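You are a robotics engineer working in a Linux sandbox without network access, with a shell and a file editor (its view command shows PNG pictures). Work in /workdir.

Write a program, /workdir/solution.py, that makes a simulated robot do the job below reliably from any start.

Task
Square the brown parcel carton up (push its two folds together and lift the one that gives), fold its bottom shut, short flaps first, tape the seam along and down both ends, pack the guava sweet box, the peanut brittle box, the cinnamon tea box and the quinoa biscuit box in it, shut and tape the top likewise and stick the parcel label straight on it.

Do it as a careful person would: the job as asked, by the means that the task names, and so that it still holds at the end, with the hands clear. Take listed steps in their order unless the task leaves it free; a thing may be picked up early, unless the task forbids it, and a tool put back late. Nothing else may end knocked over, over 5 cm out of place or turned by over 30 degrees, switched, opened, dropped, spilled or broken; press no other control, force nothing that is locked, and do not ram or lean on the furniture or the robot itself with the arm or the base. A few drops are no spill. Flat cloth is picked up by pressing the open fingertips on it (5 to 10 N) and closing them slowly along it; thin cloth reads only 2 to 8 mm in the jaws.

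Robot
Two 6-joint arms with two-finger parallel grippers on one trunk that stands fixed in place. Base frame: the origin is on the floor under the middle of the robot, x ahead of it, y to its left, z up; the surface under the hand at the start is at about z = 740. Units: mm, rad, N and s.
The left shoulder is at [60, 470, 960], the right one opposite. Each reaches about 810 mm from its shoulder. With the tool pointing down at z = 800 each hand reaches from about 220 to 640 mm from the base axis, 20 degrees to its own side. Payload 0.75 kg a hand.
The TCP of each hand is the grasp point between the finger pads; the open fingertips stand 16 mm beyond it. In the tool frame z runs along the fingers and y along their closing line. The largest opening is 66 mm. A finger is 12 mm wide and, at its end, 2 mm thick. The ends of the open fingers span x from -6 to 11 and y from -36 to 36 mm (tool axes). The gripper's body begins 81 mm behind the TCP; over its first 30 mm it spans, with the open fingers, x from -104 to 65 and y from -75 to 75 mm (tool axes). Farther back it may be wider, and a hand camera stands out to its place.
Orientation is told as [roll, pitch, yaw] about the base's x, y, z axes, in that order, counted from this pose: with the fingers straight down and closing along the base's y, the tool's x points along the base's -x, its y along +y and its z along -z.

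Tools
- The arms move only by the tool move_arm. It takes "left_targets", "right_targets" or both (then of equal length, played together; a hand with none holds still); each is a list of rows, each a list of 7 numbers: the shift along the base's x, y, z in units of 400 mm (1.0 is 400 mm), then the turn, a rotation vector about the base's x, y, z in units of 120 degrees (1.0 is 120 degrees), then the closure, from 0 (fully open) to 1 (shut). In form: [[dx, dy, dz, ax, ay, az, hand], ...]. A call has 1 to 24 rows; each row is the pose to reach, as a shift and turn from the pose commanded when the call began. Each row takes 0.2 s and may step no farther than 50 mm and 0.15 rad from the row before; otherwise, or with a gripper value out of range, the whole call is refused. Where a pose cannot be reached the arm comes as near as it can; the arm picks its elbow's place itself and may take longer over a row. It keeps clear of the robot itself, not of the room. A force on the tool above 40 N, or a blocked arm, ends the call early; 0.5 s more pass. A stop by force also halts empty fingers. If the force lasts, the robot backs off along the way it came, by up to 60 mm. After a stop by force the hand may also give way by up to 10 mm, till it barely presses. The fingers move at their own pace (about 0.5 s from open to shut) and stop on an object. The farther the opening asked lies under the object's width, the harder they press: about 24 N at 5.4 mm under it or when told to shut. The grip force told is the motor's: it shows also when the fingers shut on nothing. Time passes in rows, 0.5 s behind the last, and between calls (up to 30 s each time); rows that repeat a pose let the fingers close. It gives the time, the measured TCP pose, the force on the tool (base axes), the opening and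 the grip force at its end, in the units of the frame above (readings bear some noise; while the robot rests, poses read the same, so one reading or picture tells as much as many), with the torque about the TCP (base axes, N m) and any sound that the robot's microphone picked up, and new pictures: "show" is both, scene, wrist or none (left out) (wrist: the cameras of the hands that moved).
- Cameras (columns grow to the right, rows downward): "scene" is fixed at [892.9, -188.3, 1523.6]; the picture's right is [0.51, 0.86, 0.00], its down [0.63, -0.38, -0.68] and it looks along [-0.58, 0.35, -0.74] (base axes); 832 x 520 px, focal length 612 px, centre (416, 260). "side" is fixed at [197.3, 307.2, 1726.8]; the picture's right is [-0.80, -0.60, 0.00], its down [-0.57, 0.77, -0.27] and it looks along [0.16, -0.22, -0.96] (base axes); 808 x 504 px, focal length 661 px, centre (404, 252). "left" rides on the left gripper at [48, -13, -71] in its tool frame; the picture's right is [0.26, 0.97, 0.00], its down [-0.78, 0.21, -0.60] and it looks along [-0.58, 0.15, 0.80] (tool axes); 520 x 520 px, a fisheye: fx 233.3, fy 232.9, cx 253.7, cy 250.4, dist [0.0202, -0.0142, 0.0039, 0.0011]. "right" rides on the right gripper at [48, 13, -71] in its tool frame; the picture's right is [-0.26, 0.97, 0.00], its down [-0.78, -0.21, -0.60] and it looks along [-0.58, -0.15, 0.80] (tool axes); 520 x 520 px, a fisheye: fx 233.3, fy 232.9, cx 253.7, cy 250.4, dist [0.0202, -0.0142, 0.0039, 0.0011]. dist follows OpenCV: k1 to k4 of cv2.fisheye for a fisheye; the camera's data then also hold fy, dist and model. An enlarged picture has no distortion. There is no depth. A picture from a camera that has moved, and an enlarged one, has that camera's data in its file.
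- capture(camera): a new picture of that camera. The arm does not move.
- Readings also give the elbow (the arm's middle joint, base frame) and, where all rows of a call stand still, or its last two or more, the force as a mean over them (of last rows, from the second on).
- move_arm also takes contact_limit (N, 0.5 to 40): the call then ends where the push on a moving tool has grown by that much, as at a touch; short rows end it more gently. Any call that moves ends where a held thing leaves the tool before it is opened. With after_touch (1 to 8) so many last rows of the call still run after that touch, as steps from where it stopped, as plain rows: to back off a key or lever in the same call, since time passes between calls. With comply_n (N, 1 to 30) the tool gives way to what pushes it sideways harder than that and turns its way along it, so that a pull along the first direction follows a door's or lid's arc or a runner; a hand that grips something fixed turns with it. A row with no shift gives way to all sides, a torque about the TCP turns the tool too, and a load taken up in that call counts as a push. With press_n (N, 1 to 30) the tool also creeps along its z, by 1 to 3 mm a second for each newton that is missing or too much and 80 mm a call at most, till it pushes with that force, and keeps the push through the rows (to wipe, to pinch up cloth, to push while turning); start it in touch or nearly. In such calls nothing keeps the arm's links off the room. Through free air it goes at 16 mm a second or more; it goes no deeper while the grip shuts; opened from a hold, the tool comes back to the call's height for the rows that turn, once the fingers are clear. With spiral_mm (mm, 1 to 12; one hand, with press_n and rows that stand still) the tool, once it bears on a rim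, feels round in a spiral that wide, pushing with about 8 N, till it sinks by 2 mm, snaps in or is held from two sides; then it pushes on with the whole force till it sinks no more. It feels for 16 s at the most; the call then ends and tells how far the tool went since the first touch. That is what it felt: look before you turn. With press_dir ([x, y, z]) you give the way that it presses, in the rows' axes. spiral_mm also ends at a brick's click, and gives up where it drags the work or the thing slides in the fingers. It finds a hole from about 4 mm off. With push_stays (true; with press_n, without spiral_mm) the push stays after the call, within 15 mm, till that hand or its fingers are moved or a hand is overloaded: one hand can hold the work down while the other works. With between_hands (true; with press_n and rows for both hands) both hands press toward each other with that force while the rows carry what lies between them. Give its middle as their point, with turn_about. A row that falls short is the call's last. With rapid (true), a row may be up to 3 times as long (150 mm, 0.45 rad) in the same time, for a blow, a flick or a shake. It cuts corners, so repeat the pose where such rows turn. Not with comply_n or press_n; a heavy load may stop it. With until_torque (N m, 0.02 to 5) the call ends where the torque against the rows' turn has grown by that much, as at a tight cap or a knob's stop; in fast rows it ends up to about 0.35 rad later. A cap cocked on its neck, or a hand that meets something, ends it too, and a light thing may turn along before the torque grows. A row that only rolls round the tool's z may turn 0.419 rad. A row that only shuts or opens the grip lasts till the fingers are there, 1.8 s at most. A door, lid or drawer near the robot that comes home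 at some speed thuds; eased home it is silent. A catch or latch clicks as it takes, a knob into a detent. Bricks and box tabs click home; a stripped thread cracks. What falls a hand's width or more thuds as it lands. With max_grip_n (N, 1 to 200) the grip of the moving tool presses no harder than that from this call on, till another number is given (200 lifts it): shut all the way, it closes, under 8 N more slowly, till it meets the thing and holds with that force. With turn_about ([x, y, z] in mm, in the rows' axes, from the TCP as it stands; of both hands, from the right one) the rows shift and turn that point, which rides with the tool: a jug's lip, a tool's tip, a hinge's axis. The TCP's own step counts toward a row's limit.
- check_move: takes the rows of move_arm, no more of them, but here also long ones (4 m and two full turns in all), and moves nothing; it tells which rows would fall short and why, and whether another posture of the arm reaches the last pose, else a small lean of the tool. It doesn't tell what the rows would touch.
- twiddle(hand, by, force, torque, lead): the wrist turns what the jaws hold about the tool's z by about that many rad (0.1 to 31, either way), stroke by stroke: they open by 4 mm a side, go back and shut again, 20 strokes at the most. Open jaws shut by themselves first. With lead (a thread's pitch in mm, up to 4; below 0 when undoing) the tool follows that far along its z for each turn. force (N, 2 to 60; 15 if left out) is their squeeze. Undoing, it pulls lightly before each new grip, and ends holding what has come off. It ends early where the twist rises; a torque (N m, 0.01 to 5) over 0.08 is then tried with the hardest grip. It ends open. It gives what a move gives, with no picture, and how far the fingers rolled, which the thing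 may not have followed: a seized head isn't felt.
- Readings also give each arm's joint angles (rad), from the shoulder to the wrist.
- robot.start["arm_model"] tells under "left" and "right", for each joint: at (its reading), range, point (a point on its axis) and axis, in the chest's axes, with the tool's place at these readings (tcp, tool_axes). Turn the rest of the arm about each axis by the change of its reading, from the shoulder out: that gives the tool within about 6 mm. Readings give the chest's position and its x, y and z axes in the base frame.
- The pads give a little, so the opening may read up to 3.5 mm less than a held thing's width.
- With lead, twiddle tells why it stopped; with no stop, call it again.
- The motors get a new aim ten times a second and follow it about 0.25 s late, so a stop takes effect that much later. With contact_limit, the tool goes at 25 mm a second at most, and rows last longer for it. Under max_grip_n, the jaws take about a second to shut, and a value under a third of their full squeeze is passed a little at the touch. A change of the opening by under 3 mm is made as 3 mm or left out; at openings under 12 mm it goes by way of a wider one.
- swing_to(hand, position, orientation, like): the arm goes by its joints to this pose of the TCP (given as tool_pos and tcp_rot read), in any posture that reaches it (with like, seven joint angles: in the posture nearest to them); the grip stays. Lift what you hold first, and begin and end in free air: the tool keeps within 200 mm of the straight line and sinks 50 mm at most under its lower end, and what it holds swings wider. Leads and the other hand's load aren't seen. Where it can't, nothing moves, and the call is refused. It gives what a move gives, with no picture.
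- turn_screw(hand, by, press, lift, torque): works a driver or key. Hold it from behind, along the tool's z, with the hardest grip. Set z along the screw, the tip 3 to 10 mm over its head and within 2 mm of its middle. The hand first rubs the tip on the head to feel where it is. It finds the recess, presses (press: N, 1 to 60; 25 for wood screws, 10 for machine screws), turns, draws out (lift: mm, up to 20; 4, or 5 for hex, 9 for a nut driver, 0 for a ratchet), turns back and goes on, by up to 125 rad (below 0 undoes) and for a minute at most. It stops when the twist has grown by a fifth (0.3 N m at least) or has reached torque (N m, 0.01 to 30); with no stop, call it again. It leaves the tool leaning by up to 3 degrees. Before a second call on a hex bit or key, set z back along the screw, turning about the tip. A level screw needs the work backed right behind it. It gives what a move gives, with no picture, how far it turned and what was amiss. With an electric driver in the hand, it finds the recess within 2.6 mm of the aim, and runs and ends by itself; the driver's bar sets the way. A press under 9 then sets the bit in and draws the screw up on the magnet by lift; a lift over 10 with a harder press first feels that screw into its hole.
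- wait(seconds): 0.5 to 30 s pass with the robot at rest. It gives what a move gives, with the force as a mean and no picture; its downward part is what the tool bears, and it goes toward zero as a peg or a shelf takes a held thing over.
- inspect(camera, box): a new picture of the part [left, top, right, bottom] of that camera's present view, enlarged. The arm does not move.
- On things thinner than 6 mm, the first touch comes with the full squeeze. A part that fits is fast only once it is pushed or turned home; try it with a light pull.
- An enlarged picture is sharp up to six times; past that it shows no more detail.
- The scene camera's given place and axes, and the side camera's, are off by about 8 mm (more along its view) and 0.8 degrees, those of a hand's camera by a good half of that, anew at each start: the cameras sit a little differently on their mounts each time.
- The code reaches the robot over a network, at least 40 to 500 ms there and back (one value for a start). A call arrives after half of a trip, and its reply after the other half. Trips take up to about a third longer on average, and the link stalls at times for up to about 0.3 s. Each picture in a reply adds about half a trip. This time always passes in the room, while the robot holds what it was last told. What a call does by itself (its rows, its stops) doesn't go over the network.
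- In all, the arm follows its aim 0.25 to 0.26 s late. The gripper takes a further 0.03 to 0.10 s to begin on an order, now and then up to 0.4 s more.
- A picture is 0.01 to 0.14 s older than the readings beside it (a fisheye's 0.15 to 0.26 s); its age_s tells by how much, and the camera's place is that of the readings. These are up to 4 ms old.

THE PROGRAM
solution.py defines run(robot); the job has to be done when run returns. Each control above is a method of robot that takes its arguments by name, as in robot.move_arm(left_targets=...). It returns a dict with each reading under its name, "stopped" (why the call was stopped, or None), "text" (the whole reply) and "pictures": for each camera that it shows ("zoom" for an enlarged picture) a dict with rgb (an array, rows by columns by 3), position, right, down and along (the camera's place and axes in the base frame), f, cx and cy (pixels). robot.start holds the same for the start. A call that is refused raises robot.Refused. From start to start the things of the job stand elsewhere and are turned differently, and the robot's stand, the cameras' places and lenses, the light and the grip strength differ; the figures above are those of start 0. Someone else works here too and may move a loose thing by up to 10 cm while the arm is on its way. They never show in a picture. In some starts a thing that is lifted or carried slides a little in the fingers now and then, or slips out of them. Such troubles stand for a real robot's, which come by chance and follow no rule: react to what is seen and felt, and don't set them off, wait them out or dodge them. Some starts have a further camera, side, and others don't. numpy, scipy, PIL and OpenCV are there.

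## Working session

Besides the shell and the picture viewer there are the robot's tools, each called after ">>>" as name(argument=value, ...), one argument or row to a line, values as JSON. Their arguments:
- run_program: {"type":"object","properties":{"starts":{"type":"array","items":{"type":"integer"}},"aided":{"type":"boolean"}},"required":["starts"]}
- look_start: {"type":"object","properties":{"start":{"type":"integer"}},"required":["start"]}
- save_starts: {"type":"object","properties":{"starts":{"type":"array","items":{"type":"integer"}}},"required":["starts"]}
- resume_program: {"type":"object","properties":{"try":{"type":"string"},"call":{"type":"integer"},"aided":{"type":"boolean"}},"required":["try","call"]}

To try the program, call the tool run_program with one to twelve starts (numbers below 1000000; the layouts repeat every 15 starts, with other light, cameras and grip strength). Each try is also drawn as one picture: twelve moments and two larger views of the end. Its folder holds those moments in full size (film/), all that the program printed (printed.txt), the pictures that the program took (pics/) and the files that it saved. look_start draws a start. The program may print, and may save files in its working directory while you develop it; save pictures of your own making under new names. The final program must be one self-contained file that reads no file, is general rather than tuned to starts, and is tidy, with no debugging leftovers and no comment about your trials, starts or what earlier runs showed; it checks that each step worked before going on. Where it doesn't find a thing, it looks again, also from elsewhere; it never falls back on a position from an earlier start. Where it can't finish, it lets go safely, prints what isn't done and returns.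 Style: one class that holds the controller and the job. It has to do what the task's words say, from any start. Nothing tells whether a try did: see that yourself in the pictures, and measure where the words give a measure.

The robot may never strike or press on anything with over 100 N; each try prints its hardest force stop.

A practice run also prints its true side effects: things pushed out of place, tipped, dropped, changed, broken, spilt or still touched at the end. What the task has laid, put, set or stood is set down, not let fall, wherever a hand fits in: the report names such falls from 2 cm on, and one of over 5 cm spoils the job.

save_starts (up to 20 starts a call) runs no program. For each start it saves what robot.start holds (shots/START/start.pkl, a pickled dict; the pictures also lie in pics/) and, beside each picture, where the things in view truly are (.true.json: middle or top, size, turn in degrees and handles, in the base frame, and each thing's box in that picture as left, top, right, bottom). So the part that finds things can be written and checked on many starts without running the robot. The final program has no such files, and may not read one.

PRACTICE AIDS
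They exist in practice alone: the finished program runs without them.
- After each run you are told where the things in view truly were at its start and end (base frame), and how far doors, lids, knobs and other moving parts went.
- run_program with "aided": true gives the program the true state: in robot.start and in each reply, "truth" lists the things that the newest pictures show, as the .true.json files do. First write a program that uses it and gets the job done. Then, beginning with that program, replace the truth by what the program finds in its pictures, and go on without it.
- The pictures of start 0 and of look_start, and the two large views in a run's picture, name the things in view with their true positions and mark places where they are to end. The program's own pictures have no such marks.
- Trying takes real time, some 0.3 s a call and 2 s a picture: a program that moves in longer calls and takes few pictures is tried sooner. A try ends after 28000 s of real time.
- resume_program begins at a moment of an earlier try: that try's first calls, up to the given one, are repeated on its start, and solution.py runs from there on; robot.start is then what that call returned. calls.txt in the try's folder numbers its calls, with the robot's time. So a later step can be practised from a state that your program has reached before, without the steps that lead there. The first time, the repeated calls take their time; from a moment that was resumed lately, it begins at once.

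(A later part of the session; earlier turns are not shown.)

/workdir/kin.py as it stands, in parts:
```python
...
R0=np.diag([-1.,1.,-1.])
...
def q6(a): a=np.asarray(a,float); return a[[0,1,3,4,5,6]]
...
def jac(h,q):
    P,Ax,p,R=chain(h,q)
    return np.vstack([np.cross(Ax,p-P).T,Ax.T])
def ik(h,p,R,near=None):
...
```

>>> run_program(
  starts=[11,1],
  aided=true,
)

```text
start 11: the program ran to its end; ended at 118 s after 100 calls; force stops 0; side effects: none; picture: runs/009_start11/film.png
truly, at the start (base frame, mm): brown parcel carton middle [372.0, 294.0, 742.0], turned -88.0 degrees; guava sweet box middle [328.0, -54.0, 768.0], turned -89.0 degrees; brown parcel carton inside top [328.0, 292.0, 818.0], turned -88.0 degrees; peanut brittle box middle [331.0, -166.0, 766.0], turned -89.0 degrees; cinnamon tea box middle [414.0, -52.0, 769.0], turned -89.0 degrees; quinoa biscuit box middle [417.0, -164.0, 767.0], turned -89.0 degrees; parcel label middle [533.0, -31.0, 815.0], turned -110.0 degrees; brown parcel carton left top flap middle [456.0, 332.0, 748.0], turned to 0.0 degrees (shut 90.0, open 0.0); brown parcel carton left wall middle [371.0, 329.0, 748.0], turned to 2.0 degrees (shut 90.0, open 0.0); brown parcel carton front top flap middle [461.0, 297.0, 742.0], turned to 0.0 degrees (shut 90.0, open 0.0); goods board middle [373.0, -109.0, 744.0], turned -89.0 degrees; brown parcel carton left bottom flap middle [286.0, 326.0, 748.0], turned to 0.0 degrees (shut 90.0, open 0.0); brown parcel carton back bottom flap middle [289.0, 141.0, 751.0], turned to 0.0 degrees (shut 90.0, open 0.0); brown parcel carton front bottom flap middle [283.0, 291.0, 742.0], turned to 0.0 degrees (shut 90.0, open 0.0); brown parcel carton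 back wall middle [378.0, 144.0, 751.0], turned to 178.0 degrees (shut 90.0, open 0.0); brown parcel carton back top flap middle [466.0, 147.0, 751.0], turned to 0.0 degrees (shut 90.0, open 0.0)
truly, at the end (base frame, mm): brown parcel carton middle [372.0, 294.0, 742.0], turned -88.0 degrees; guava sweet box middle [328.0, -54.0, 768.0], turned -89.0 degrees; brown parcel carton inside top [328.0, 292.0, 818.0], turned -88.0 degrees; peanut brittle box middle [331.0, -166.0, 766.0], turned -89.0 degrees; cinnamon tea box middle [414.0, -52.0, 769.0], turned -89.0 degrees; quinoa biscuit box middle [417.0, -164.0, 767.0], turned -89.0 degrees; parcel label middle [533.0, -31.0, 815.0], turned -110.0 degrees; brown parcel carton front bottom flap middle [283.0, 291.0, 742.0], turned to 0.0 degrees (shut 90.0, open 0.0); brown parcel carton left bottom flap middle [286.0, 326.0, 748.0], turned to 0.0 degrees (shut 90.0, open 0.0); goods board middle [373.0, -109.0, 744.0], turned -89.0 degrees; brown parcel carton back bottom flap middle [289.0, 141.0, 751.0], turned to 0.0 degrees (shut 90.0, open 0.0); brown parcel carton left wall middle [371.0, 329.0, 748.0], turned to 2.0 degrees (shut 90.0, open 0.0); brown parcel carton right bottom flap middle [294.0, 106.0, 744.0], turned to -0.0 degrees (shut 90.0, open 0.0); label feeder middle [557.0, -40.0, 777.0], turned -110.0 degrees; brown parcel carton back wall middle [378.0, 144.0, 751.0], turned to 178.0 degrees (shut 90.0, open 0.0); brown parcel carton right wall middle [379.0, 109.0, 744.0], turned to 2.0 degrees (shut 90.0, open 0.0)
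truly, parts that move: brown parcel carton left top flap turns from 90 (shut) to 0 (open) degrees: 0 at the start, 0 to 0 on the way, 0 at the end; brown parcel carton left wall turns from 90 (shut) to 0 (open) degrees: 2 at the start, 2 to 2 on the way, 2 at the end; brown parcel carton front top flap turns from 90 (shut) to 0 (open) degrees: 0 at the start, 0 to 0 on the way, 0 at the end; brown parcel carton left bottom flap turns from 90 (shut) to 0 (open) degrees: 0 at the start, 0 to 0 on the way, 0 at the end; brown parcel carton back bottom flap turns from 90 (shut) to 0 (open) degrees: 0 at the start, 0 to 0 on the way, 0 at the end; brown parcel carton front bottom flap turns from 90 (shut) to 0 (open) degrees: 0 at the start, 0 to 0 on the way, 0 at the end; brown parcel carton back wall turns from 90 (shut) to 0 (open) degrees: 178 at the start, 178 to 178 on the way, 178 at the end; brown parcel carton back top flap turns from 90 (shut) to 0 (open) degrees: 0 at the start, 0 to 0 on the way, 0 at the end

start 1: the program ran to its end; ended at 98 s after 100 calls; force stops 0; side effects: none; picture: runs/009_start1/film.png
truly, at the start (base frame, mm): guava sweet box middle [366.0, 4.0, 768.0], turned -104.0 degrees; brown parcel carton inside top [406.0, 357.0, 818.0], turned -91.0 degrees; peanut brittle box middle [340.0, -105.0, 766.0], turned -104.0 degrees; cinnamon tea box middle [450.0, -17.0, 769.0], turned -104.0 degrees; quinoa biscuit box middle [424.0, -126.0, 767.0], turned -104.0 degrees; parcel label middle [562.0, 5.0, 815.0], turned -102.0 degrees; brown parcel carton left bottom flap middle [366.0, 393.0, 748.0], turned to 0.0 degrees (shut 90.0, open 0.0); brown parcel carton front bottom flap middle [362.0, 358.0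, 742.0], turned to 0.0 degrees (shut 90.0, open 0.0); brown parcel carton left wall middle [451.0, 392.0, 748.0], turned to 2.0 degrees (shut 90.0, open 0.0); brown parcel carton left top flap middle [536.0, 391.0, 748.0], turned to 0.0 degrees (shut 90.0, open 0.0); brown parcel carton back bottom flap middle [360.0, 208.0, 751.0], turned to 0.0 degrees (shut 90.0, open 0.0); brown parcel carton front top flap middle [539.0, 355.0, 742.0], turned to 0.0 degrees (shut 90.0, open 0.0); brown parcel carton back wall middle [449.0, 207.0, 751.0], turned to 178.0 degrees (shut 90.0, open 0.0); brown parcel carton right bottom flap middle [363.0, 173.0, 744.0], turned to -0.0 degrees (shut 90.0, open 0.0); brown parcel carton right wall middle [448.0, 171.0, 744.0], turned to 2.0 degrees (shut 90.0, open 0.0); brown parcel carton back top flap middle [537.0, 206.0, 751.0], turned to 0.0 degrees (shut 90.0, open 0.0)
truly, at the end (base frame, mm): guava sweet box middle [366.0, 4.0, 768.0], turned -104.0 degrees; brown parcel carton inside top [406.0, 357.0, 818.0], turned -91.0 degrees; peanut brittle box middle [340.0, -105.0, 766.0], turned -104.0 degrees; cinnamon tea box middle [450.0, -17.0, 769.0], turned -104.0 degrees; quinoa biscuit box middle [424.0, -126.0, 767.0], turned -104.0 degrees; parcel label middle [562.0, 5.0, 815.0], turned -102.0 degrees; goods board middle [395.0, -61.0, 744.0], turned -104.0 degrees; brown parcel carton back bottom flap middle [360.0, 208.0, 751.0], turned to 0.0 degrees (shut 90.0, open 0.0); brown parcel carton front bottom flap middle [362.0, 358.0, 742.0], turned to 0.0 degrees (shut 90.0, open 0.0); brown parcel carton right bottom flap middle [363.0, 173.0, 744.0], turned to -0.0 degrees (shut 90.0, open 0.0); brown parcel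 carton left bottom flap middle [366.0, 393.0, 748.0], turned to 0.0 degrees (shut 90.0, open 0.0); label feeder middle [588.0, 0.0, 777.0], turned -102.0 degrees; brown parcel carton back wall middle [449.0, 207.0, 751.0], turned to 178.0 degrees (shut 90.0, open 0.0); brown parcel carton right wall middle [448.0, 171.0, 744.0], turned to 2.0 degrees (shut 90.0, open 0.0); brown parcel carton left wall middle [451.0, 392.0, 748.0], turned to 2.0 degrees (shut 90.0, open 0.0); brown parcel carton back top flap middle [537.0, 206.0, 751.0], turned to 0.0 degrees (shut 90.0, open 0.0)
truly, parts that move: brown parcel carton left bottom flap turns from 90 (shut) to 0 (open) degrees: 0 at the start, 0 to 0 on the way, 0 at the end; brown parcel carton front bottom flap turns from 90 (shut) to 0 (open) degrees: 0 at the start, 0 to 0 on the way, 0 at the end; brown parcel carton left wall turns from 90 (shut) to 0 (open) degrees: 2 at the start, 2 to 2 on the way, 2 at the end; brown parcel carton left top flap turns from 90 (shut) to 0 (open) degrees: 0 at the start, 0 to 0 on the way, 0 at the end; brown parcel carton back bottom flap turns from 90 (shut) to 0 (open) degrees: 0 at the start, 0 to 0 on the way, 0 at the end; brown parcel carton front top flap turns from 90 (shut) to 0 (open) degrees: 0 at the start, 0 to 0 on the way, 0 at the end; brown parcel carton back wall turns from 90 (shut) to 0 (open) degrees: 178 at the start, 178 to 178 on the way, 178 at the end; brown parcel carton right bottom flap turns from 90 (shut) to 0 (open) degrees: -0 at the start, -0 to -0 on the way, -0 at the end
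```

```bash
cd /workdir; ls -la runs/009*/log.pkl; ls -la --time-style=full-iso runs/009*/pics/00[12]_*.png runs/009*/log.pkl
```

```text
-rw-r--r-- 1 agent agent 55732947 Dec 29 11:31 runs/009_start1/log.pkl
-rw-r--r-- 1 agent agent 55723194 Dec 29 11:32 runs/009_start11/log.pkl
-rw-r--r-- 1 agent agent 55732947 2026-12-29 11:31:42.489375790 +0000 runs/009_start1/log.pkl
-rw-r--r-- 1 agent agent   748139 1970-01-01 00:00:00.000000000 +0000 runs/009_start1/pics/002_scene.png
-rw-r--r-- 1 agent agent 55723194 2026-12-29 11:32:00.957375001 +0000 runs/009_start11/log.pkl
-rw-r--r-- 1 agent agent   767930 1970-01-01 00:00:00.000000000 +0000 runs/009_start11/pics/002_scene.png
```

```bash
cd /workdir; cat > fitk.py <<'EOF'
import pickle, numpy as np
from kin import *
import matplotlib
EOF
python3 fitk.py 2>&1 | tail -1; pip list 2>/dev/null | head -40; cat > fitk.py <<'EOF'
import pickle, numpy as np
from kin import *
np.set_printoptions(precision=2,suppress=True,linewidth=200)
for run in ('009_start11','009_start1'):
  S,log=pickle.load(open(f'runs/{run}/log.pkl','rb'))
  for h in ('left','right'):
    E=[];T=[];Q=[];D=[];prev=None
    for k,cmd,r in log:
        if k!='move': continue
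        p=np.array(r[h+'_tool_pos']); R=Rot.from_euler('xyz',r[h+'_tcp_rot']).as_matrix()@R0
        q=q6(r[h+'_joint angles']); qm=ik(h,p,R,q); qc=ik(h,*cmd[h],q)
        J=jac(h,q); J[:3]/=1000
        tau=J.T@np.r_[r[h+'_wrist_force'],r[h+'_wrist_torque']]
        if prev is not None: E.append(qm-qc);T.append(tau);Q.append(q-qm);D.append(np.sign(q-prev))
        prev=q
    E,T,Q,D=map(np.array,(E,T,Q,D))
    print(run,h,'q-ik(pose) mrad',Q.mean(0)*1e3,Q.std(0)*1e3)
    for j in range(6):
        X=np.c_[T[:,j],np.ones(len(T))]; c=np.linalg.lstsq(X,E[:,j],rcond=None)[0]
        print('  j',j,'K',round(1/c[0],1),'off mrad',round(c[1]*1e3,1),'res',round((E[:,j]-X@c).std()*1e3,1),'tau +/-',round(T[D[:,j]>0,j].mean(),2),round(T[D[:,j]<0,j].mean(),2),'E +/-',round(E[D[:,j]>0,j].mean()*1e3,1),round(E[D[:,j]<0,j].mean()*1e3,1))
EOF
python3 fitk.py
```

```text
ModuleNotFoundError: No module named 'matplotlib'
009_start11 left q-ik(pose) mrad [ 0.25  1.72 -1.77  1.69  0.44 -2.08] [1.16 1.17 1.02 9.17 1.56 9.47]
  j 0 K 75.5 off mrad 22.1 res 245.9 tau +/- -0.04 -0.05 E +/- -29.2 24.0
  j 1 K 5.8 off mrad -142.4 res 271.9 tau +/- 0.11 -0.07 E +/- -163.3 -70.8
  j 2 K -71.9 off mrad 250.9 res 399.6 tau +/- -1.21 1.59 E +/- 278.2 90.3
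  j 3 K -0.5 off mrad -103.8 res 906.1 tau +/- -0.01 -0.0 E +/- 60.3 -258.9
  j 4 K 40.3 off mrad -25.1 res 556.3 tau +/- 0.58 -0.4 E +/- -0.3 -116.4
  j 5 K 0.1 off mrad -51.0 res 879.2 tau +/- 0.01 0.0 E +/- 45.3 101.5
009_start11 right q-ik(pose) mrad [ 0.01  1.76 -1.78  0.62  0.31 -1.36] [0.62 0.93 1.   1.21 1.27 1.3 ]
  j 0 K 20.8 off mrad 60.4 res 157.1 tau +/- -0.01 0.04 E +/- 15.0 104.6
  j 1 K 8.4 off mrad 11.7 res 176.0 tau +/- 0.36 0.13 E +/- -4.9 77.2
  j 2 K 58.5 off mrad -36.1 res 229.6 tau +/- -1.4 1.74 E +/- -66.3 1.4
  j 3 K -12262.1 off mrad -33.9 res 193.6 tau +/- -0.04 0.02 E +/- -100.4 20.1
  j 4 K -23.1 off mrad -11.6 res 227.4 tau +/- 0.7 -0.7 E +/- -31.6 -5.3
  j 5 K 1.0 off mrad 123.7 res 618.1 tau +/- -0.01 0.0 E +/- 16.9 267.2
009_start1 left q-ik(pose) mrad [ 0.05  1.64 -1.54 -1.7   0.34  0.92] [1.29 0.83 0.88 8.1  1.37 8.25]
  j 0 K -9.3 off mrad 17.2 res 241.7 tau +/- -0.06 0.04 E +/- -31.2 91.0
  j 1 K 4.3 off mrad -154.1 res 265.6 tau +/- 0.15 0.11 E +/- -81.3 -57.9
  j 2 K -32.2 off mrad 252.7 res 399.1 tau +/- -0.95 1.52 E +/- 289.9 85.6
  j 3 K -0.7 off mrad -88.8 res 937.5 tau +/- -0.03 0.03 E +/- 81.0 -290.5
  j 4 K 14.9 off mrad -30.5 res 563.9 tau +/- 0.51 -0.43 E +/- 72.6 -123.6
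  j 5 K 0.1 off mrad -20.6 res 927.1 tau +/- 0.01 -0.01 E +/- -152.6 94.9
009_start1 right q-ik(pose) mrad [-0.07  1.45 -1.74  0.07  0.72 -0.61] [0.94 0.97 1.23 1.45 1.48 1.47]
  j 0 K 149.9 off mrad 61.6 res 155.5 tau +/- -0.01 -0.05 E +/- 18.0 101.9
  j 1 K 22.0 off mrad 43.2 res 176.1 tau +/- 0.52 0.09 E +/- 11.2 92.7
  j 2 K 67.8 off mrad -40.3 res 224.5 tau +/- -1.56 2.0 E +/- -70.1 -2.4
  j 3 K 7.3 off mrad -44.5 res 188.2 tau +/- -0.07 0.03 E +/- -107.4 5.5
  j 4 K -37.2 off mrad -17.3 res 238.5 tau +/- 0.68 -0.81 E +/- -16.1 -19.5
  j 5 K -0.2 off mrad 129.5 res 601.4 tau +/- 0.0 -0.0 E +/- 25.4 272.9
```

```bash
cd /workdir; python3 - <<'EOF'
import pickle, numpy as np
from kin import *
np.set_printoptions(precision=1,suppress=True,linewidth=200)
S,log=pickle.load(open('runs/009_start11/log.pkl','rb'))
i=0
for k,cmd,r in log:
    if k!='move': continue
    o=''
    for h in('left','right'):
        p=np.array(r[h+'_tool_pos']); R=Rot.from_euler('xyz',r[h+'_tcp_rot']).as_matrix()@R0
        o+=f" {h[0]} {p-cmd[h][0]} {np.degrees(Rot.from_matrix(R@cmd[h][1].T).as_rotvec())} q7={r[h+'_joint angles'][6]:.1f}"
    ex=[l for l in r['text'].split('\n') if not l.startswith(('left_','right_','chest','clock','left joints','right joints'))]
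    if i<14: print(i,o,ex)
    i+=1
EOF
```

```text
0  l [-0.2 -0.5  6.5] [-0.4 -0.6  0.3] q7=-0.4 r [-3.  -1.9  2.6] [ 0.6  0.5 -0.5] q7=0.4 []
1  l [ 0.3 -0.1  1.9] [-0.6  0.1  0.2] q7=-0.3 r [ 1.3 -1.5  3. ] [-0.2  2.4 -0.7] q7=-1.0 []
2  l [-3.1  1.2  0.2] [ 0.9  0.6 -0.2] q7=1.8 r [-4.3 -1.2  5.1] [0.2 2.1 0.4] q7=-1.0 []
3  l [ 0.2 -1.   2.8] [1.2 0.  0.1] q7=1.7 r [-1.8 -3.6  4. ] [0.9 1.4 0.1] q7=-0.4 []
4  l [-4.  -1.1 -1.7] [0.9 0.7 0. ] q7=1.1 r [ 0.4 -1.3  4.5] [0.5 0.4 0. ] q7=0.6 []
5  l [-1.2  3.   0.4] [0.  0.4 0.3] q7=0.1 r [-2.  -3.   4.8] [ 0.5 -0.2  0.1] q7=0.9 []
6  l [-3.7  0.4 -0.4] [ 1.3  0.7 -0.5] q7=1.8 r [-4.1  0.2  2.3] [-0.5 -0.7  0.5] q7=1.7 []
7  l [-1.2  2.2 -1.3] [-0.2  0.3  0.3] q7=-0.0 r [-2.8  0.  -2. ] [ 0.2  0.6 -0.1] q7=0.7 []
8  l [-0.7 -0.8  3.2] [-0.4 -0.  -0.1] q7=0.1 r [-2.3 -2.2  2.5] [-0.3 -0.5  0.1] q7=1.7 []
9  l [-3.7  2.4 -1.2] [ 1.   0.2 -0. ] q7=1.4 r [-1.  -0.7 -0.1] [0.2 0.7 0.1] q7=0.5 []
10  l [ 0.1 -0.4 -0.5] [-0.7  0.3 -0.2] q7=-0.5 r [-0.8 -1.   4.3] [0.7 0.9 0. ] q7=0.6 []
11  l [-4.2  1.2 -0.8] [0.8 0.7 0.6] q7=1.9 r [-4.4 -1.6  3.6] [-0.7 -0.6  0.7] q7=2.2 []
12  l [-0.4 -0.4  1.6] [-0.7  0.9 -0.6] q7=-0.9 r [-3.6  0.2  3.6] [ 0.9  1.2 -0.3] q7=-0.0 []
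13  l [0.7 0.9 5.1] [0.8 0.3 1. ] q7=2.9 r [-0.2 -2.2 -4.8] [-0.8  2.5 -0.2] q7=-0.7 []
```

```bash
cd /workdir; python3 - <<'EOF'
import pickle, numpy as np
from kin import *
np.set_printoptions(precision=2,suppress=True,linewidth=200)
S,log=pickle.load(open('runs/009_start11/log.pkl','rb'))
i=0
for k,cmd,r in log:
    if k!='move': continue
    o=''
    for h in('left','right'):
        p=np.array(r[h+'_tool_pos']); R=Rot.from_euler('xyz',r[h+'_tcp_rot']).as_matrix()@R0
        o+=f" {h[0]} {p-cmd[h][0]} q={q6(r[h+'_joint angles'])}"
    ex=[l for l in r['text'].split('\n') if not l.startswith(('left_','right_','chest','clock','left joints','right joints'))]
    if 13<=i<20 or ex: print(i,o,ex)
    i+=1
EOF
```

```text
13  l [0.68 0.93 5.07] q=[ 0.7  -0.38  2.55 -0.59  0.43  2.85] r [-0.16 -2.17 -4.78] q=[ 0.79  0.36  1.43 -0.2   1.29 -0.7 ] []
14  l [-3.76 -2.18  1.  ] q=[-0.11 -0.46  2.27 -0.09  1.07 -0.49] r [-2.73 -2.11  0.09] q=[0.56 0.12 2.02 0.42 0.81 1.05] []
15  l [-5.91  2.82  0.39] q=[ 0.03  0.21  1.94  0.83  1.09 -1.08] r [-4.19 -1.12  2.31] q=[ 0.31  0.18  1.6   0.36  1.01 -0.28] []
16  l [-1.19  0.72  2.22] q=[ 0.02 -0.23  2.41  0.23  0.64 -0.23] r [ 0.02 -1.1   4.95] q=[ 0.58 -0.28  2.19  0.15  0.95  0.15] []
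17  l [-4.38  0.77  0.08] q=[ 0.19  0.13  1.72 -0.19  1.21 -0.61] r [-0.45 -4.39  3.7 ] q=[ 1.23  0.13  1.83 -0.65  1.    1.14] []
18  l [0.74 0.82 1.44] q=[ 0.71 -0.31  2.21  0.19  0.85  2.2 ] r [-0.96 -0.77  7.42] q=[ 1.1   0.18  1.92 -0.6   1.24  2.63] []
19  l [-155.31 -161.99    2.51] q=[ 0.67 -0.36  2.3  -0.22  0.69  3.05] r [ 3.92 24.24  6.17] q=[ 1.08  0.17  1.96 -0.58  1.22  2.48] ['left hand out of reach, approached as far as the arm can: row 1 (row 1: joint 6 at its end (1 is at the shoulder); short by 10.0 mm and 0.122 rad)']
20  l [-8.43 80.8  -5.11] q=[ 0.68 -0.36  2.3  -0.22  0.69  3.05] r [-58.28 -46.85   3.44] q=[ 1.06  0.19  1.9  -0.55  1.25  2.49] ['left hand out of reach, approached as far as the arm can: row 1 (row 1: joint 6 at its end (1 is at the shoulder); short by 33.0 mm and 0.07 rad)']
21  l [-3.82 46.07  9.11] q=[ 0.01 -0.51  2.61  1.01  0.69  1.51] r [-86.87   8.26   6.54] q=[ 0.55 -0.2   2.56 -1.86  0.13  3.05] ['right hand out of reach, approached as far as the arm can: row 7 (row 7: joint 6 at its end (1 is at the shoulder); short by 9.0 mm and 0.07 rad)']
23  l [-102.79  -24.43   42.75] q=[ 0.4  -0.62  2.78  0.02  0.1   3.06] r [-39.67  -7.09  -6.25] q=[ 0.89  0.41  1.53 -0.36  1.29  1.96] ['left hand out of reach, approached as far as the arm can: row 1 (row 1: joint 6 at its end (1 is at the shoulder); short by 3.0 mm and 0.087 rad)']
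25  l [-177.87   31.87  -57.1 ] q=[ 0.4  -0.62  2.78  0.01  0.1   3.06] r [ 86.33 139.58 -11.67] q=[ 0.88  0.39  1.56 -0.33  1.3   2.12] ['left hand out of reach, approached as far as the arm can: row 1 (row 1: joint 6 at its end (1 is at the shoulder); short by 11.0 mm and 0.087 rad)']
27  l [-199.71   24.31  -59.66] q=[ 0.85 -0.26  2.98  3.05  0.87  0.23] r [ 92.02 157.16  -4.68] q=[ 0.85  0.21  1.77 -0.28  0.61 -0.03] ['left hand out of reach, approached as far as the arm can: row 12 (row 12: joint 4 at its end (1 is at the shoulder); short by 4.0 mm and 0.122 rad)']
28  l [ -95.9  -176.5    -4.64] q=[ 0.64 -0.4   3.05  2.69  0.77  0.28] r [-28.58 193.8  -40.31] q=[ 0.74  0.2   1.78  0.03  0.54 -0.41] ["left hand out of reach, approached as far as the arm can: row 2 (row 2: the arm would meet the robot's body; short by 12.0 mm and 0.07 rad)"]
29  l [-83.84 -66.38 -20.43] q=[ 0.84 -0.33  3.05  3.05  0.87  0.17] r [ 85.34 134.7   -3.  ] q=[ 0.81  0.2   1.74 -0.05  0.66 -0.51] ['left hand out of reach, approached as far as the arm can: row 2 (row 2: joint 4 at its end (1 is at the shoulder); short by 13.0 mm and 0.14 rad)']
```

```bash
cd /workdir; sed -i "s/    for k,cmd,r in log:/    for k,cmd,r in log[:2+19*3]:/" fitk.py; python3 fitk.py; python3 - <<'EOF'
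import pickle, numpy as np
from PIL import Image
S,log=pickle.load(open('runs/009_start1/log.pkl','rb'))
ims=[r['pictures'][h]['rgb'] for k,h,r in log if k=='hand']
W=np.vstack([np.hstack([ims[i] for i in (0,2,6)]),np.hstack([ims[i] for i in (1,5,23)])])
Image.fromarray(W).save('v/a.png')
EOF
```

```text
009_start11 left q-ik(pose) mrad [-0.04  1.86 -2.12 -0.11  0.62 -0.47] [0.58 0.8  1.05 0.74 1.14 1.04]
  j 0 K -96.5 off mrad -0.8 res 9.0 tau +/- -0.06 -0.15 E +/- 1.5 -1.9
  j 1 K -184.4 off mrad -3.6 res 6.0 tau +/- 0.27 -0.09 E +/- -6.6 -1.9
  j 2 K 177.3 off mrad -0.5 res 8.2 tau +/- -1.62 1.63 E +/- -10.5 9.4
  j 3 K -52.7 off mrad 3.7 res 23.6 tau +/- -0.02 -0.01 E +/- 10.7 -2.4
  j 4 K -187.0 off mrad 13.8 res 11.3 tau +/- 0.66 -0.5 E +/- 6.6 20.9
  j 5 K -65.8 off mrad -2.6 res 24.6 tau +/- 0.01 0.01 E +/- 3.2 -8.8
009_start11 right q-ik(pose) mrad [-0.03  2.03 -1.94  0.47  0.59 -1.26] [0.55 0.91 1.11 0.92 1.23 0.96]
  j 0 K 953.3 off mrad -5.1 res 9.9 tau +/- -0.03 -0.01 E +/- -11.5 1.3
  j 1 K -76.4 off mrad -4.2 res 11.7 tau +/- 0.27 0.01 E +/- -13.2 2.6
  j 2 K 182.6 off mrad -1.1 res 13.0 tau +/- -1.55 1.6 E +/- -9.2 7.3
  j 3 K -20.7 off mrad 10.5 res 15.5 tau +/- -0.04 0.05 E +/- 8.8 10.5
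  j 4 K -162.0 off mrad 15.2 res 16.2 tau +/- 0.72 -0.81 E +/- 6.9 24.9
  j 5 K -9.1 off mrad -12.1 res 12.5 tau +/- -0.01 -0.0 E +/- -11.1 -12.4
009_start1 left q-ik(pose) mrad [ 0.15  1.79 -1.47  0.48  0.12 -0.8 ] [0.69 0.78 0.96 1.29 1.33 0.92]
  j 0 K -78.8 off mrad 0.3 res 4.9 tau +/- -0.02 -0.01 E +/- -0.1 1.5
  j 1 K -862.8 off mrad 4.5 res 6.4 tau +/- 0.32 0.11 E +/- 1.5 6.5
  j 2 K 207.9 off mrad -2.5 res 6.5 tau +/- -1.25 1.54 E +/- -9.0 5.3
  j 3 K 39.1 off mrad 1.0 res 17.0 tau +/- -0.05 0.01 E +/- 2.7 -1.5
  j 4 K -251.7 off mrad 9.1 res 10.9 tau +/- 0.62 -0.5 E +/- 3.0 15.6
  j 5 K 3.2 off mrad 0.2 res 15.1 tau +/- 0.01 -0.01 E +/- 5.8 -5.0
009_start1 right q-ik(pose) mrad [-0.12  1.48 -1.88  0.46  1.02 -0.8 ] [0.82 1.04 1.26 0.82 1.59 1.12]
  j 0 K -222.0 off mrad -2.3 res 5.6 tau +/- -0.11 -0.21 E +/- -4.7 1.6
  j 1 K 1276.3 off mrad 9.1 res 10.4 tau +/- 0.51 -0.03 E +/- 4.1 15.9
  j 2 K 557.6 off mrad -6.2 res 13.2 tau +/- -1.67 2.03 E +/- -11.3 -0.5
  j 3 K -297.0 off mrad -8.1 res 12.4 tau +/- -0.09 0.06 E +/- -7.0 -7.4
  j 4 K 399.2 off mrad 10.0 res 13.2 tau +/- 0.92 -0.93 E +/- 12.5 7.4
  j 5 K -6.2 off mrad -0.5 res 11.3 tau +/- -0.0 0.0 E +/- -0.5 0.2
```

View /workdir/v/a.png

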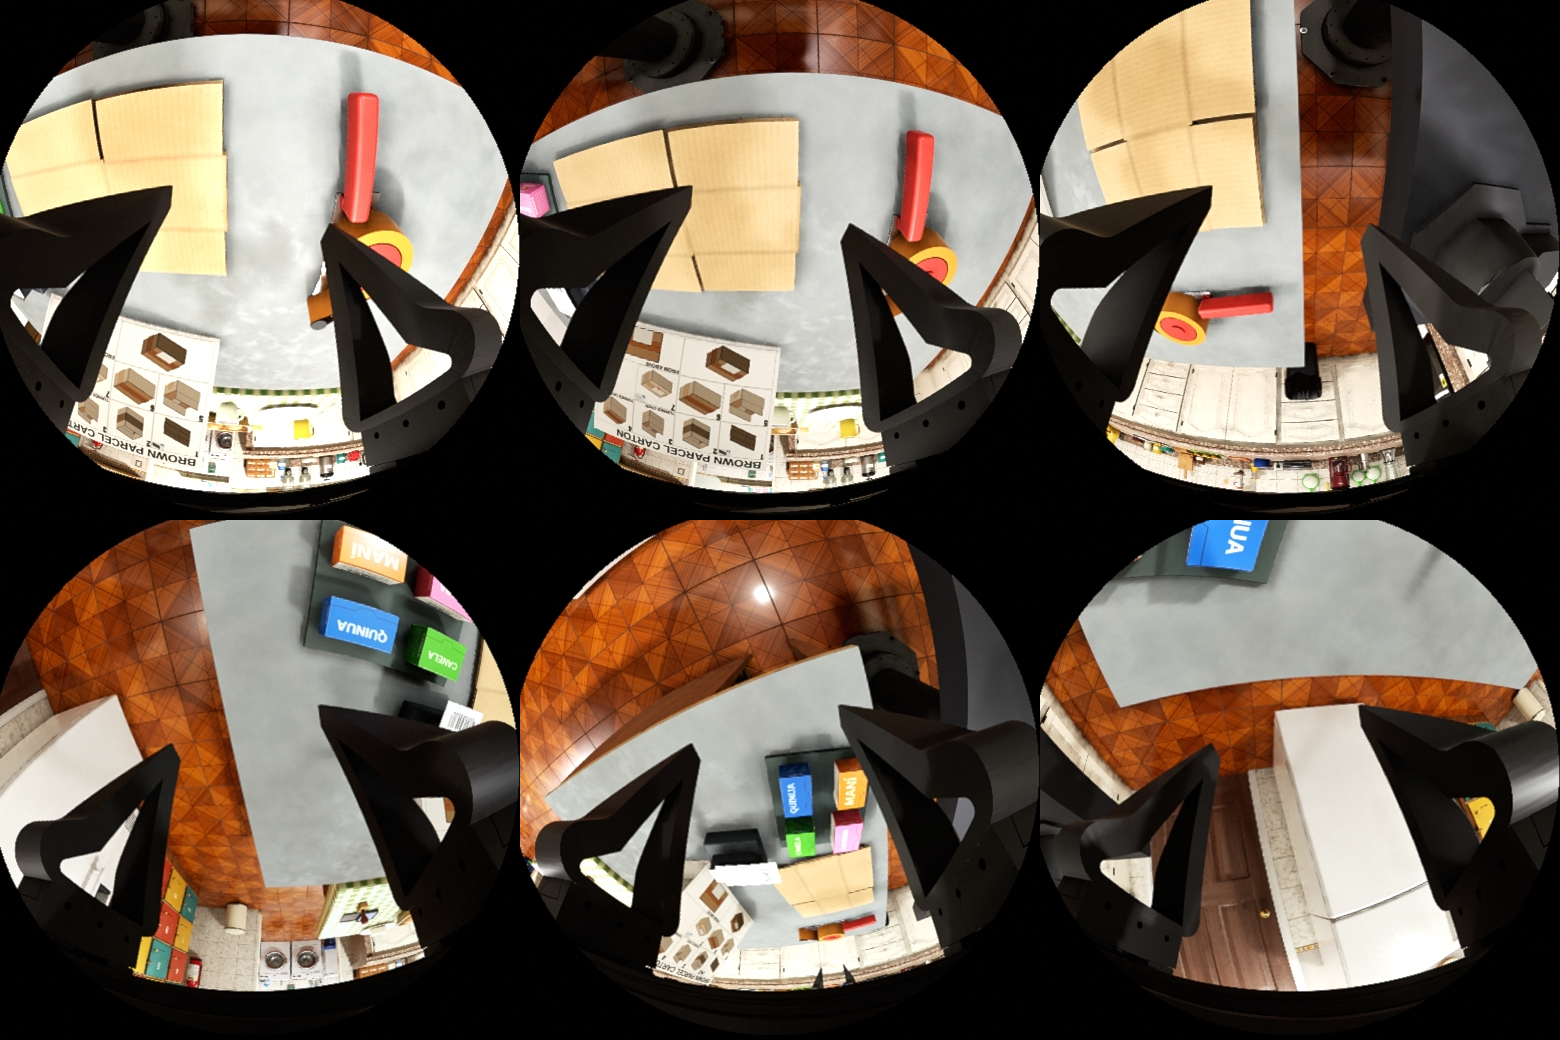

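```bash
cd /workdir; cat > ba.py <<'EOF'
import pickle, sys, numpy as np, cv2
from kin import *
from scipy.optimize import least_squares
from scipy.sparse import lil_matrix
np.set_printoptions(precision=2,suppress=True,linewidth=200)
def rays(p,uv):
    x=(uv[:,0]-p['cx'])/p['f']; y=(uv[:,1]-p['cy'])/p['fy']; td=np.hypot(x,y)+1e-9; th=td.copy(); k=p['dist']
    for _ in range(8): th=td/(1+k[0]*th**2+k[1]*th**4+k[2]*th**6+k[3]*th**8)
    return np.c_[np.sin(th)*x/td,np.sin(th)*y/td,np.cos(th)]
def Rc(p):
    U,_,V=np.linalg.svd(np.stack([p['right'],p['down'],p['along']],1)); return U@V
def load(run):
    S,log=pickle.load(open(f'runs/{run}/log.pkl','rb'))
    V=[];last=None
    for k,h,r in log:
        if k=='move': last=r
        if k=='hand': V.append(dict(h=h,p=r['pictures'][h],r=last))
    return S,V
def feats(V):
    sift=cv2.SIFT_create(2500,contrastThreshold=0.02)
    for h in('left','right'):
        st=np.array([v['p']['rgb'].max(2) for v in V if v['h']==h]); m=(np.percentile(st,75,axis=0)>75).astype('u1')
        m=cv2.erode(m,np.ones((9,9),'u1'))
        for v in V:
            if v['h']!=h: continue
            g=cv2.resize(cv2.cvtColor(v['p']['rgb'],cv2.COLOR_RGB2GRAY),None,fx=2,fy=2,interpolation=cv2.INTER_CUBIC)
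            k,d=sift.detectAndCompute(g,cv2.resize(m,None,fx=2,fy=2))
            uv=(np.array([a.pt for a in k])-.25+.5)/2
            d=np.sqrt(d/d.sum(1,keepdims=True))
            v['ray']=rays(v['p'],uv); v['d']=d.astype('f4'); v['R']=Rc(v['p']); v['t']=np.array(v['p']['position'])
def matches(V):
    M=[]
    for i,a in enumerate(V):
        for j in range(i):
            b=V[j]
            s=a['d']@b['d'].T; n=s.argmax(1); two=np.partition(s,-2,axis=1)[:,-2:]
            dd=np.sqrt(np.maximum(2-2*two,1e-6)); ok=(dd[:,1]<0.75*dd[:,0])&(s.argmax(0)[n]==np.arange(len(n)))
            ia=np.nonzero(ok)[0]; ib=n[ia]
            if len(ia)>=12: M.append((i,j,ia,ib))
    return M
def epi(Ra,ta,Rb,tb,ra,rb):
    A=ra@Ra.T; B=rb@Rb.T; t=(tb-ta)/np.linalg.norm(tb-ta)
    na=np.cross(t,A); nb=np.cross(t,B)
    return (na*B).sum(1)/np.sqrt((na*na).sum(1)+(nb*nb).sum(1)+1e-6)
if __name__=='__main__':
    run=sys.argv[1]; S,V=load(run); feats(V); M=matches(V); print(len(M),sum(len(m[2]) for m in M))
    N=len(V)
    M2=[]
    for i,j,ia,ib in M:
        e=epi(V[i]['R'],V[i]['t'],V[j]['R'],V[j]['t'],V[i]['ray'][ia],V[j]['ray'][ib]); k=np.abs(e)<0.2
        if k.sum()>=12 and np.linalg.norm(V[i]['t']-V[j]['t'])>25: M2.append((i,j,ia[k][:80],ib[k][:80]))
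    M=M2; I=np.concatenate([[m[0]]*len(m[2]) for m in M]); J=np.concatenate([[m[1]]*len(m[2]) for m in M])
    RA=np.vstack([V[m[0]]['ray'][m[2]] for m in M]); RB=np.vstack([V[m[1]]['ray'][m[3]] for m in M])
    R_=np.array([v['R'] for v in V]); T_=np.array([v['t'] for v in V])
    def res(x):
        R=Rot.from_rotvec(x[:,:3]).as_matrix()@R_; T=T_+x[:,3:]*200
        A=np.einsum('nij,nj->ni',R[I],RA); B=np.einsum('nij,nj->ni',R[J],RB); t=T[J]-T[I]; t/=np.linalg.norm(t,axis=1)[:,None]
        na=np.cross(t,A); nb=np.cross(t,B)
        return (na*B).sum(1)/np.sqrt((na*na).sum(1)+(nb*nb).sum(1)+1e-6)
    x=np.zeros((N,6))
    from scipy.sparse import csr_matrix
    col=[c for c in range(6)]
    for sc in (0.05,.05,0.03,.02,.02,0.01,.01,.005,.005,.003,.003,.002,.002,.002,.002,.002):
        r=res(x); rows=[];cols=[];vals=[]
        def res2(xi,xj):
            Ri=Rot.from_rotvec(xi[:,:3]).as_matrix()@R_; Rj=Rot.from_rotvec(xj[:,:3]).as_matrix()@R_
            A=np.einsum('nij,nj->ni',Ri[I],RA); B=np.einsum('nij,nj->ni',Rj[J],RB); t=(T_+xj[:,3:]*200)[J]-(T_+xi[:,3:]*200)[I]; t/=np.linalg.norm(t,axis=1)[:,None]
            na=np.cross(t,A); nb=np.cross(t,B)
            return (na*B).sum(1)/np.sqrt((na*na).sum(1)+(nb*nb).sum(1)+1e-6)
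        for c in range(6):
            d=np.zeros(6); d[c]=1e-5
            for idx,rr in((I,res2(x+d,x)),(J,res2(x,x+d))):
                rows.append(np.arange(len(r))); cols.append(idx*6+c); vals.append((rr-r)/1e-5)
        w=1/(1+(r/sc)**2)/sc
        Jm=csr_matrix((np.concatenate(vals)*np.tile(w,12),(np.concatenate(rows),np.concatenate(cols))),shape=(len(r),6*N))
        Hh=(Jm.T@Jm).toarray()+np.eye(6*N)/0.06**2
        x-=np.linalg.solve(Hh,Jm.T@(r*w)+x.ravel()/0.06**2).reshape(N,6)
    r=res(x); print('inl',(np.abs(r)<0.004).mean(),np.median(np.abs(r)))
    cnt=np.bincount(I,np.abs(r)<.004,N)+np.bincount(J,np.abs(r)<.004,N)
    out=[]
    for h in('left','right'):
      for i,v in enumerate(V):
        if v['h']!=h: continue
        dR=Rot.from_rotvec(x[i,:3]).as_matrix(); p=np.array(v['r'][h+'_tool_pos']); Rt=Rot.from_euler('xyz',v['r'][h+'_tcp_rot']).as_matrix()@R0
        pt=v['t']+x[i,3:]*200+dR@(p-v['t'])
        out.append((h,q6(v['r'][h+'_joint angles']),p,Rt,pt,dR@Rt,cnt[i]))
        if i<32: print(h[0],int(cnt[i]),'rot',np.degrees(x[i,:3]),'tool',Rt.T@np.degrees(x[i,:3]),'dTCP',(pt-p).round(0),'q',out[-1][1].round(1))
    pickle.dump(out,open(f'runs/{run}/ba.pkl','wb'))
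EOF
time python3 ba.py 009_start1
```

```text
1655 105231
inl 0.7689948645362659 0.0008318047912867636
l 1198 rot [-0.91 -0.02  1.78] tool [ 0.86 -0.27 -1.78] dTCP [3. 0. 5.] q [-0.1  0.   2.   0.   1.1 -0.4]
l 1553 rot [-1.05  0.42  1.7 ] tool [ 1.13  0.04 -1.7 ] dTCP [ 3. -1.  4.] q [ 0.1 -0.1  2.1  0.   1.1 -0.3]
l 525 rot [-1.38  0.12  1.28] tool [-0.24  1.38 -1.26] dTCP [-2. -1.  3.] q [ 0.1  0.3  1.5 -0.   1.4  1.8]
l 871 rot [-0.96  0.91  1.64] tool [-0.57  1.23 -1.61] dTCP [-4. -1.  3.] q [ 0.5 -0.3  2.2 -0.   1.2  1.7]
l 785 rot [-1.43  0.14  1.44] tool [ 0.57  1.33 -1.43] dTCP [-2. -1.  4.] q [ 0.1 -0.3  2.2 -0.   1.3  1.1]
l 1534 rot [-0.27  1.61  1.31] tool [ 1.3   0.99 -1.31] dTCP [-0. -2. -2.] q [ 0.8  0.2  1.6 -0.   1.3  0.1]
l 793 rot [-1.33  0.38  0.59] tool [-0.24  1.37 -0.57] dTCP [-4. -1.  1.] q [ 0.4  0.3  1.4 -0.   1.4  1.8]
l 1552 rot [-0.68  1.43  0.87] tool [ 1.4   0.75 -0.86] dTCP [ 1. -2. -1.] q [ 0.6  0.5  1.1  0.   1.6 -0. ]
l 1691 rot [-1.03  0.78  1.64] tool [ 1.19  0.51 -1.64] dTCP [ 2. -1.  3.] q [ 0.3 -0.3  2.2 -0.   1.2  0.1]
l 792 rot [-1.12  0.93  1.32] tool [-0.06  1.4  -1.37] dTCP [-3.  1. -1.] q [0.4 0.5 1.4 0.  1.3 1.4]
l 1523 rot [-1.32  0.25  1.44] tool [ 0.86 -0.25 -1.75] dTCP [ 4. -0.  5.] q [-0.  -0.2  2.   0.1  1.  -0.5]
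l 953 rot [-1.61  0.06  1.03] tool [-0.24  0.86 -1.69] dTCP [-2.  1. -0.] q [ 0.2 -0.   2.  -0.4  0.7  1.9]
l 1383 rot [-1.19  0.37  1.91] tool [ 0.4   0.21 -2.23] dTCP [4. 1. 5.] q [ 0.2 -0.3  2.4 -0.3  0.4 -0.9]
l 1604 rot [-0.89  1.06  1.73] tool [-0.63 -0.39 -2.09] dTCP [-3.  3. -0.] q [ 0.7 -0.4  2.6 -0.6  0.4  2.8]
l 1329 rot [-1.44 -0.04  1.28] tool [ 1.04 -0.33 -1.59] dTCP [ 4. -1.  5.] q [-0.1 -0.4  2.3 -0.1  1.1 -0.5]
l 1695 rot [-0.72  0.7   1.83] tool [ 0.09 -0.94 -1.87] dTCP [ 6. -1.  6.] q [ 0.   0.2  1.9  0.8  1.1 -1.1]
r 1955 rot [-2.04  0.07 -0.84] tool [2.01 0.34 0.84] dTCP [-2. -2. -4.] q [ 0.5  0.4  1.3 -0.   1.4  0.4]
r 969 rot [-2.36  0.04 -0.64] tool [-0.29  2.33  0.67] dTCP [-4. -7. -3.] q [ 0.6 -0.   1.9  0.   1.3 -1. ]
r 1323 rot [-2.31  0.59 -0.61] tool [-0.33  2.36  0.64] dTCP [-5. -5. -4.] q [ 0.5  0.1  1.8  0.   1.3 -1. ]
r 1656 rot [-2.17  0.33 -0.88] tool [1.13 1.89 0.88] dTCP [-4. -4. -4.] q [ 0.5  0.2  1.6  0.   1.4 -0.4]
r 1905 rot [-1.99 -0.11 -0.73] tool [ 1.97 -0.29  0.73] dTCP [ 0. -4. -4.] q [ 0.5 -0.1  1.9 -0.   1.4  0.6]
r 2031 rot [-1.85 -0.9  -0.81] tool [ 1.8  -1.    0.82] dTCP [ 2. -3. -3.] q [ 0.8  0.1  1.6 -0.   1.4  0.9]
r 1504 rot [-2.11 -0.84 -1.46] tool [ 0.46 -2.19  1.51] dTCP [ 1. -4. -2.] q [ 0.7  0.7  0.8 -0.   1.7  1.7]
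r 2120 rot [-1.95  0.15 -0.39] tool [ 1.91 -0.37  0.41] dTCP [-1. -3. -3.] q [ 0.5  0.3  1.6 -0.   1.3  0.7]
r 1550 rot [-2.21 -0.58 -1.32] tool [ 0.6  -2.17  1.37] dTCP [ 1. -4. -2.] q [ 0.6  0.6  1.  -0.   1.6  1.7]
r 2086 rot [-1.38  0.66  0.06] tool [ 1.41  0.47 -0.34] dTCP [-3. -1. -5.] q [0.4 0.1 1.9 0.  0.8 0.6]
r 1823 rot [-1.44 -0.98 -0.28] tool [ 1.68 -0.52  0.12] dTCP [ 1. -1. -3.] q [ 0.8 -0.1  2.1 -0.3  1.1  0.7]
r 1307 rot [-1.76 -1.71 -0.41] tool [-0.94 -2.24  0.54] dTCP [ 3. -2.  1.] q [ 0.8  0.4  1.5 -0.4  1.3  2.2]
r 1700 rot [-1.53 -1.73 -1.1 ] tool [1.93 0.76 1.5 ] dTCP [-3.  1.  1.] q [ 0.7  0.6  1.2 -0.6  1.6 -0. ]
r 1583 rot [-1.88 -0.66 -0.96] tool [0.65 2.03 0.6 ] dTCP [-4. -4. -2.] q [ 0.8  0.4  1.5 -0.2  1.2 -0.7]
r 1908 rot [-1.52  0.59  0.83] tool [ 1.68 -0.4  -0.61] dTCP [-3. -2. -5.] q [0.6 0.2 2.  0.4 0.8 1.1]
r 1606 rot [-1.42  1.44  0.05] tool [0.67 1.9  0.11] dTCP [-7. -1. -7.] q [ 0.3  0.2  1.6  0.3  1.  -0.3]
real	0m49.787s
user	1m24.406s
sys	0m1.738s
```

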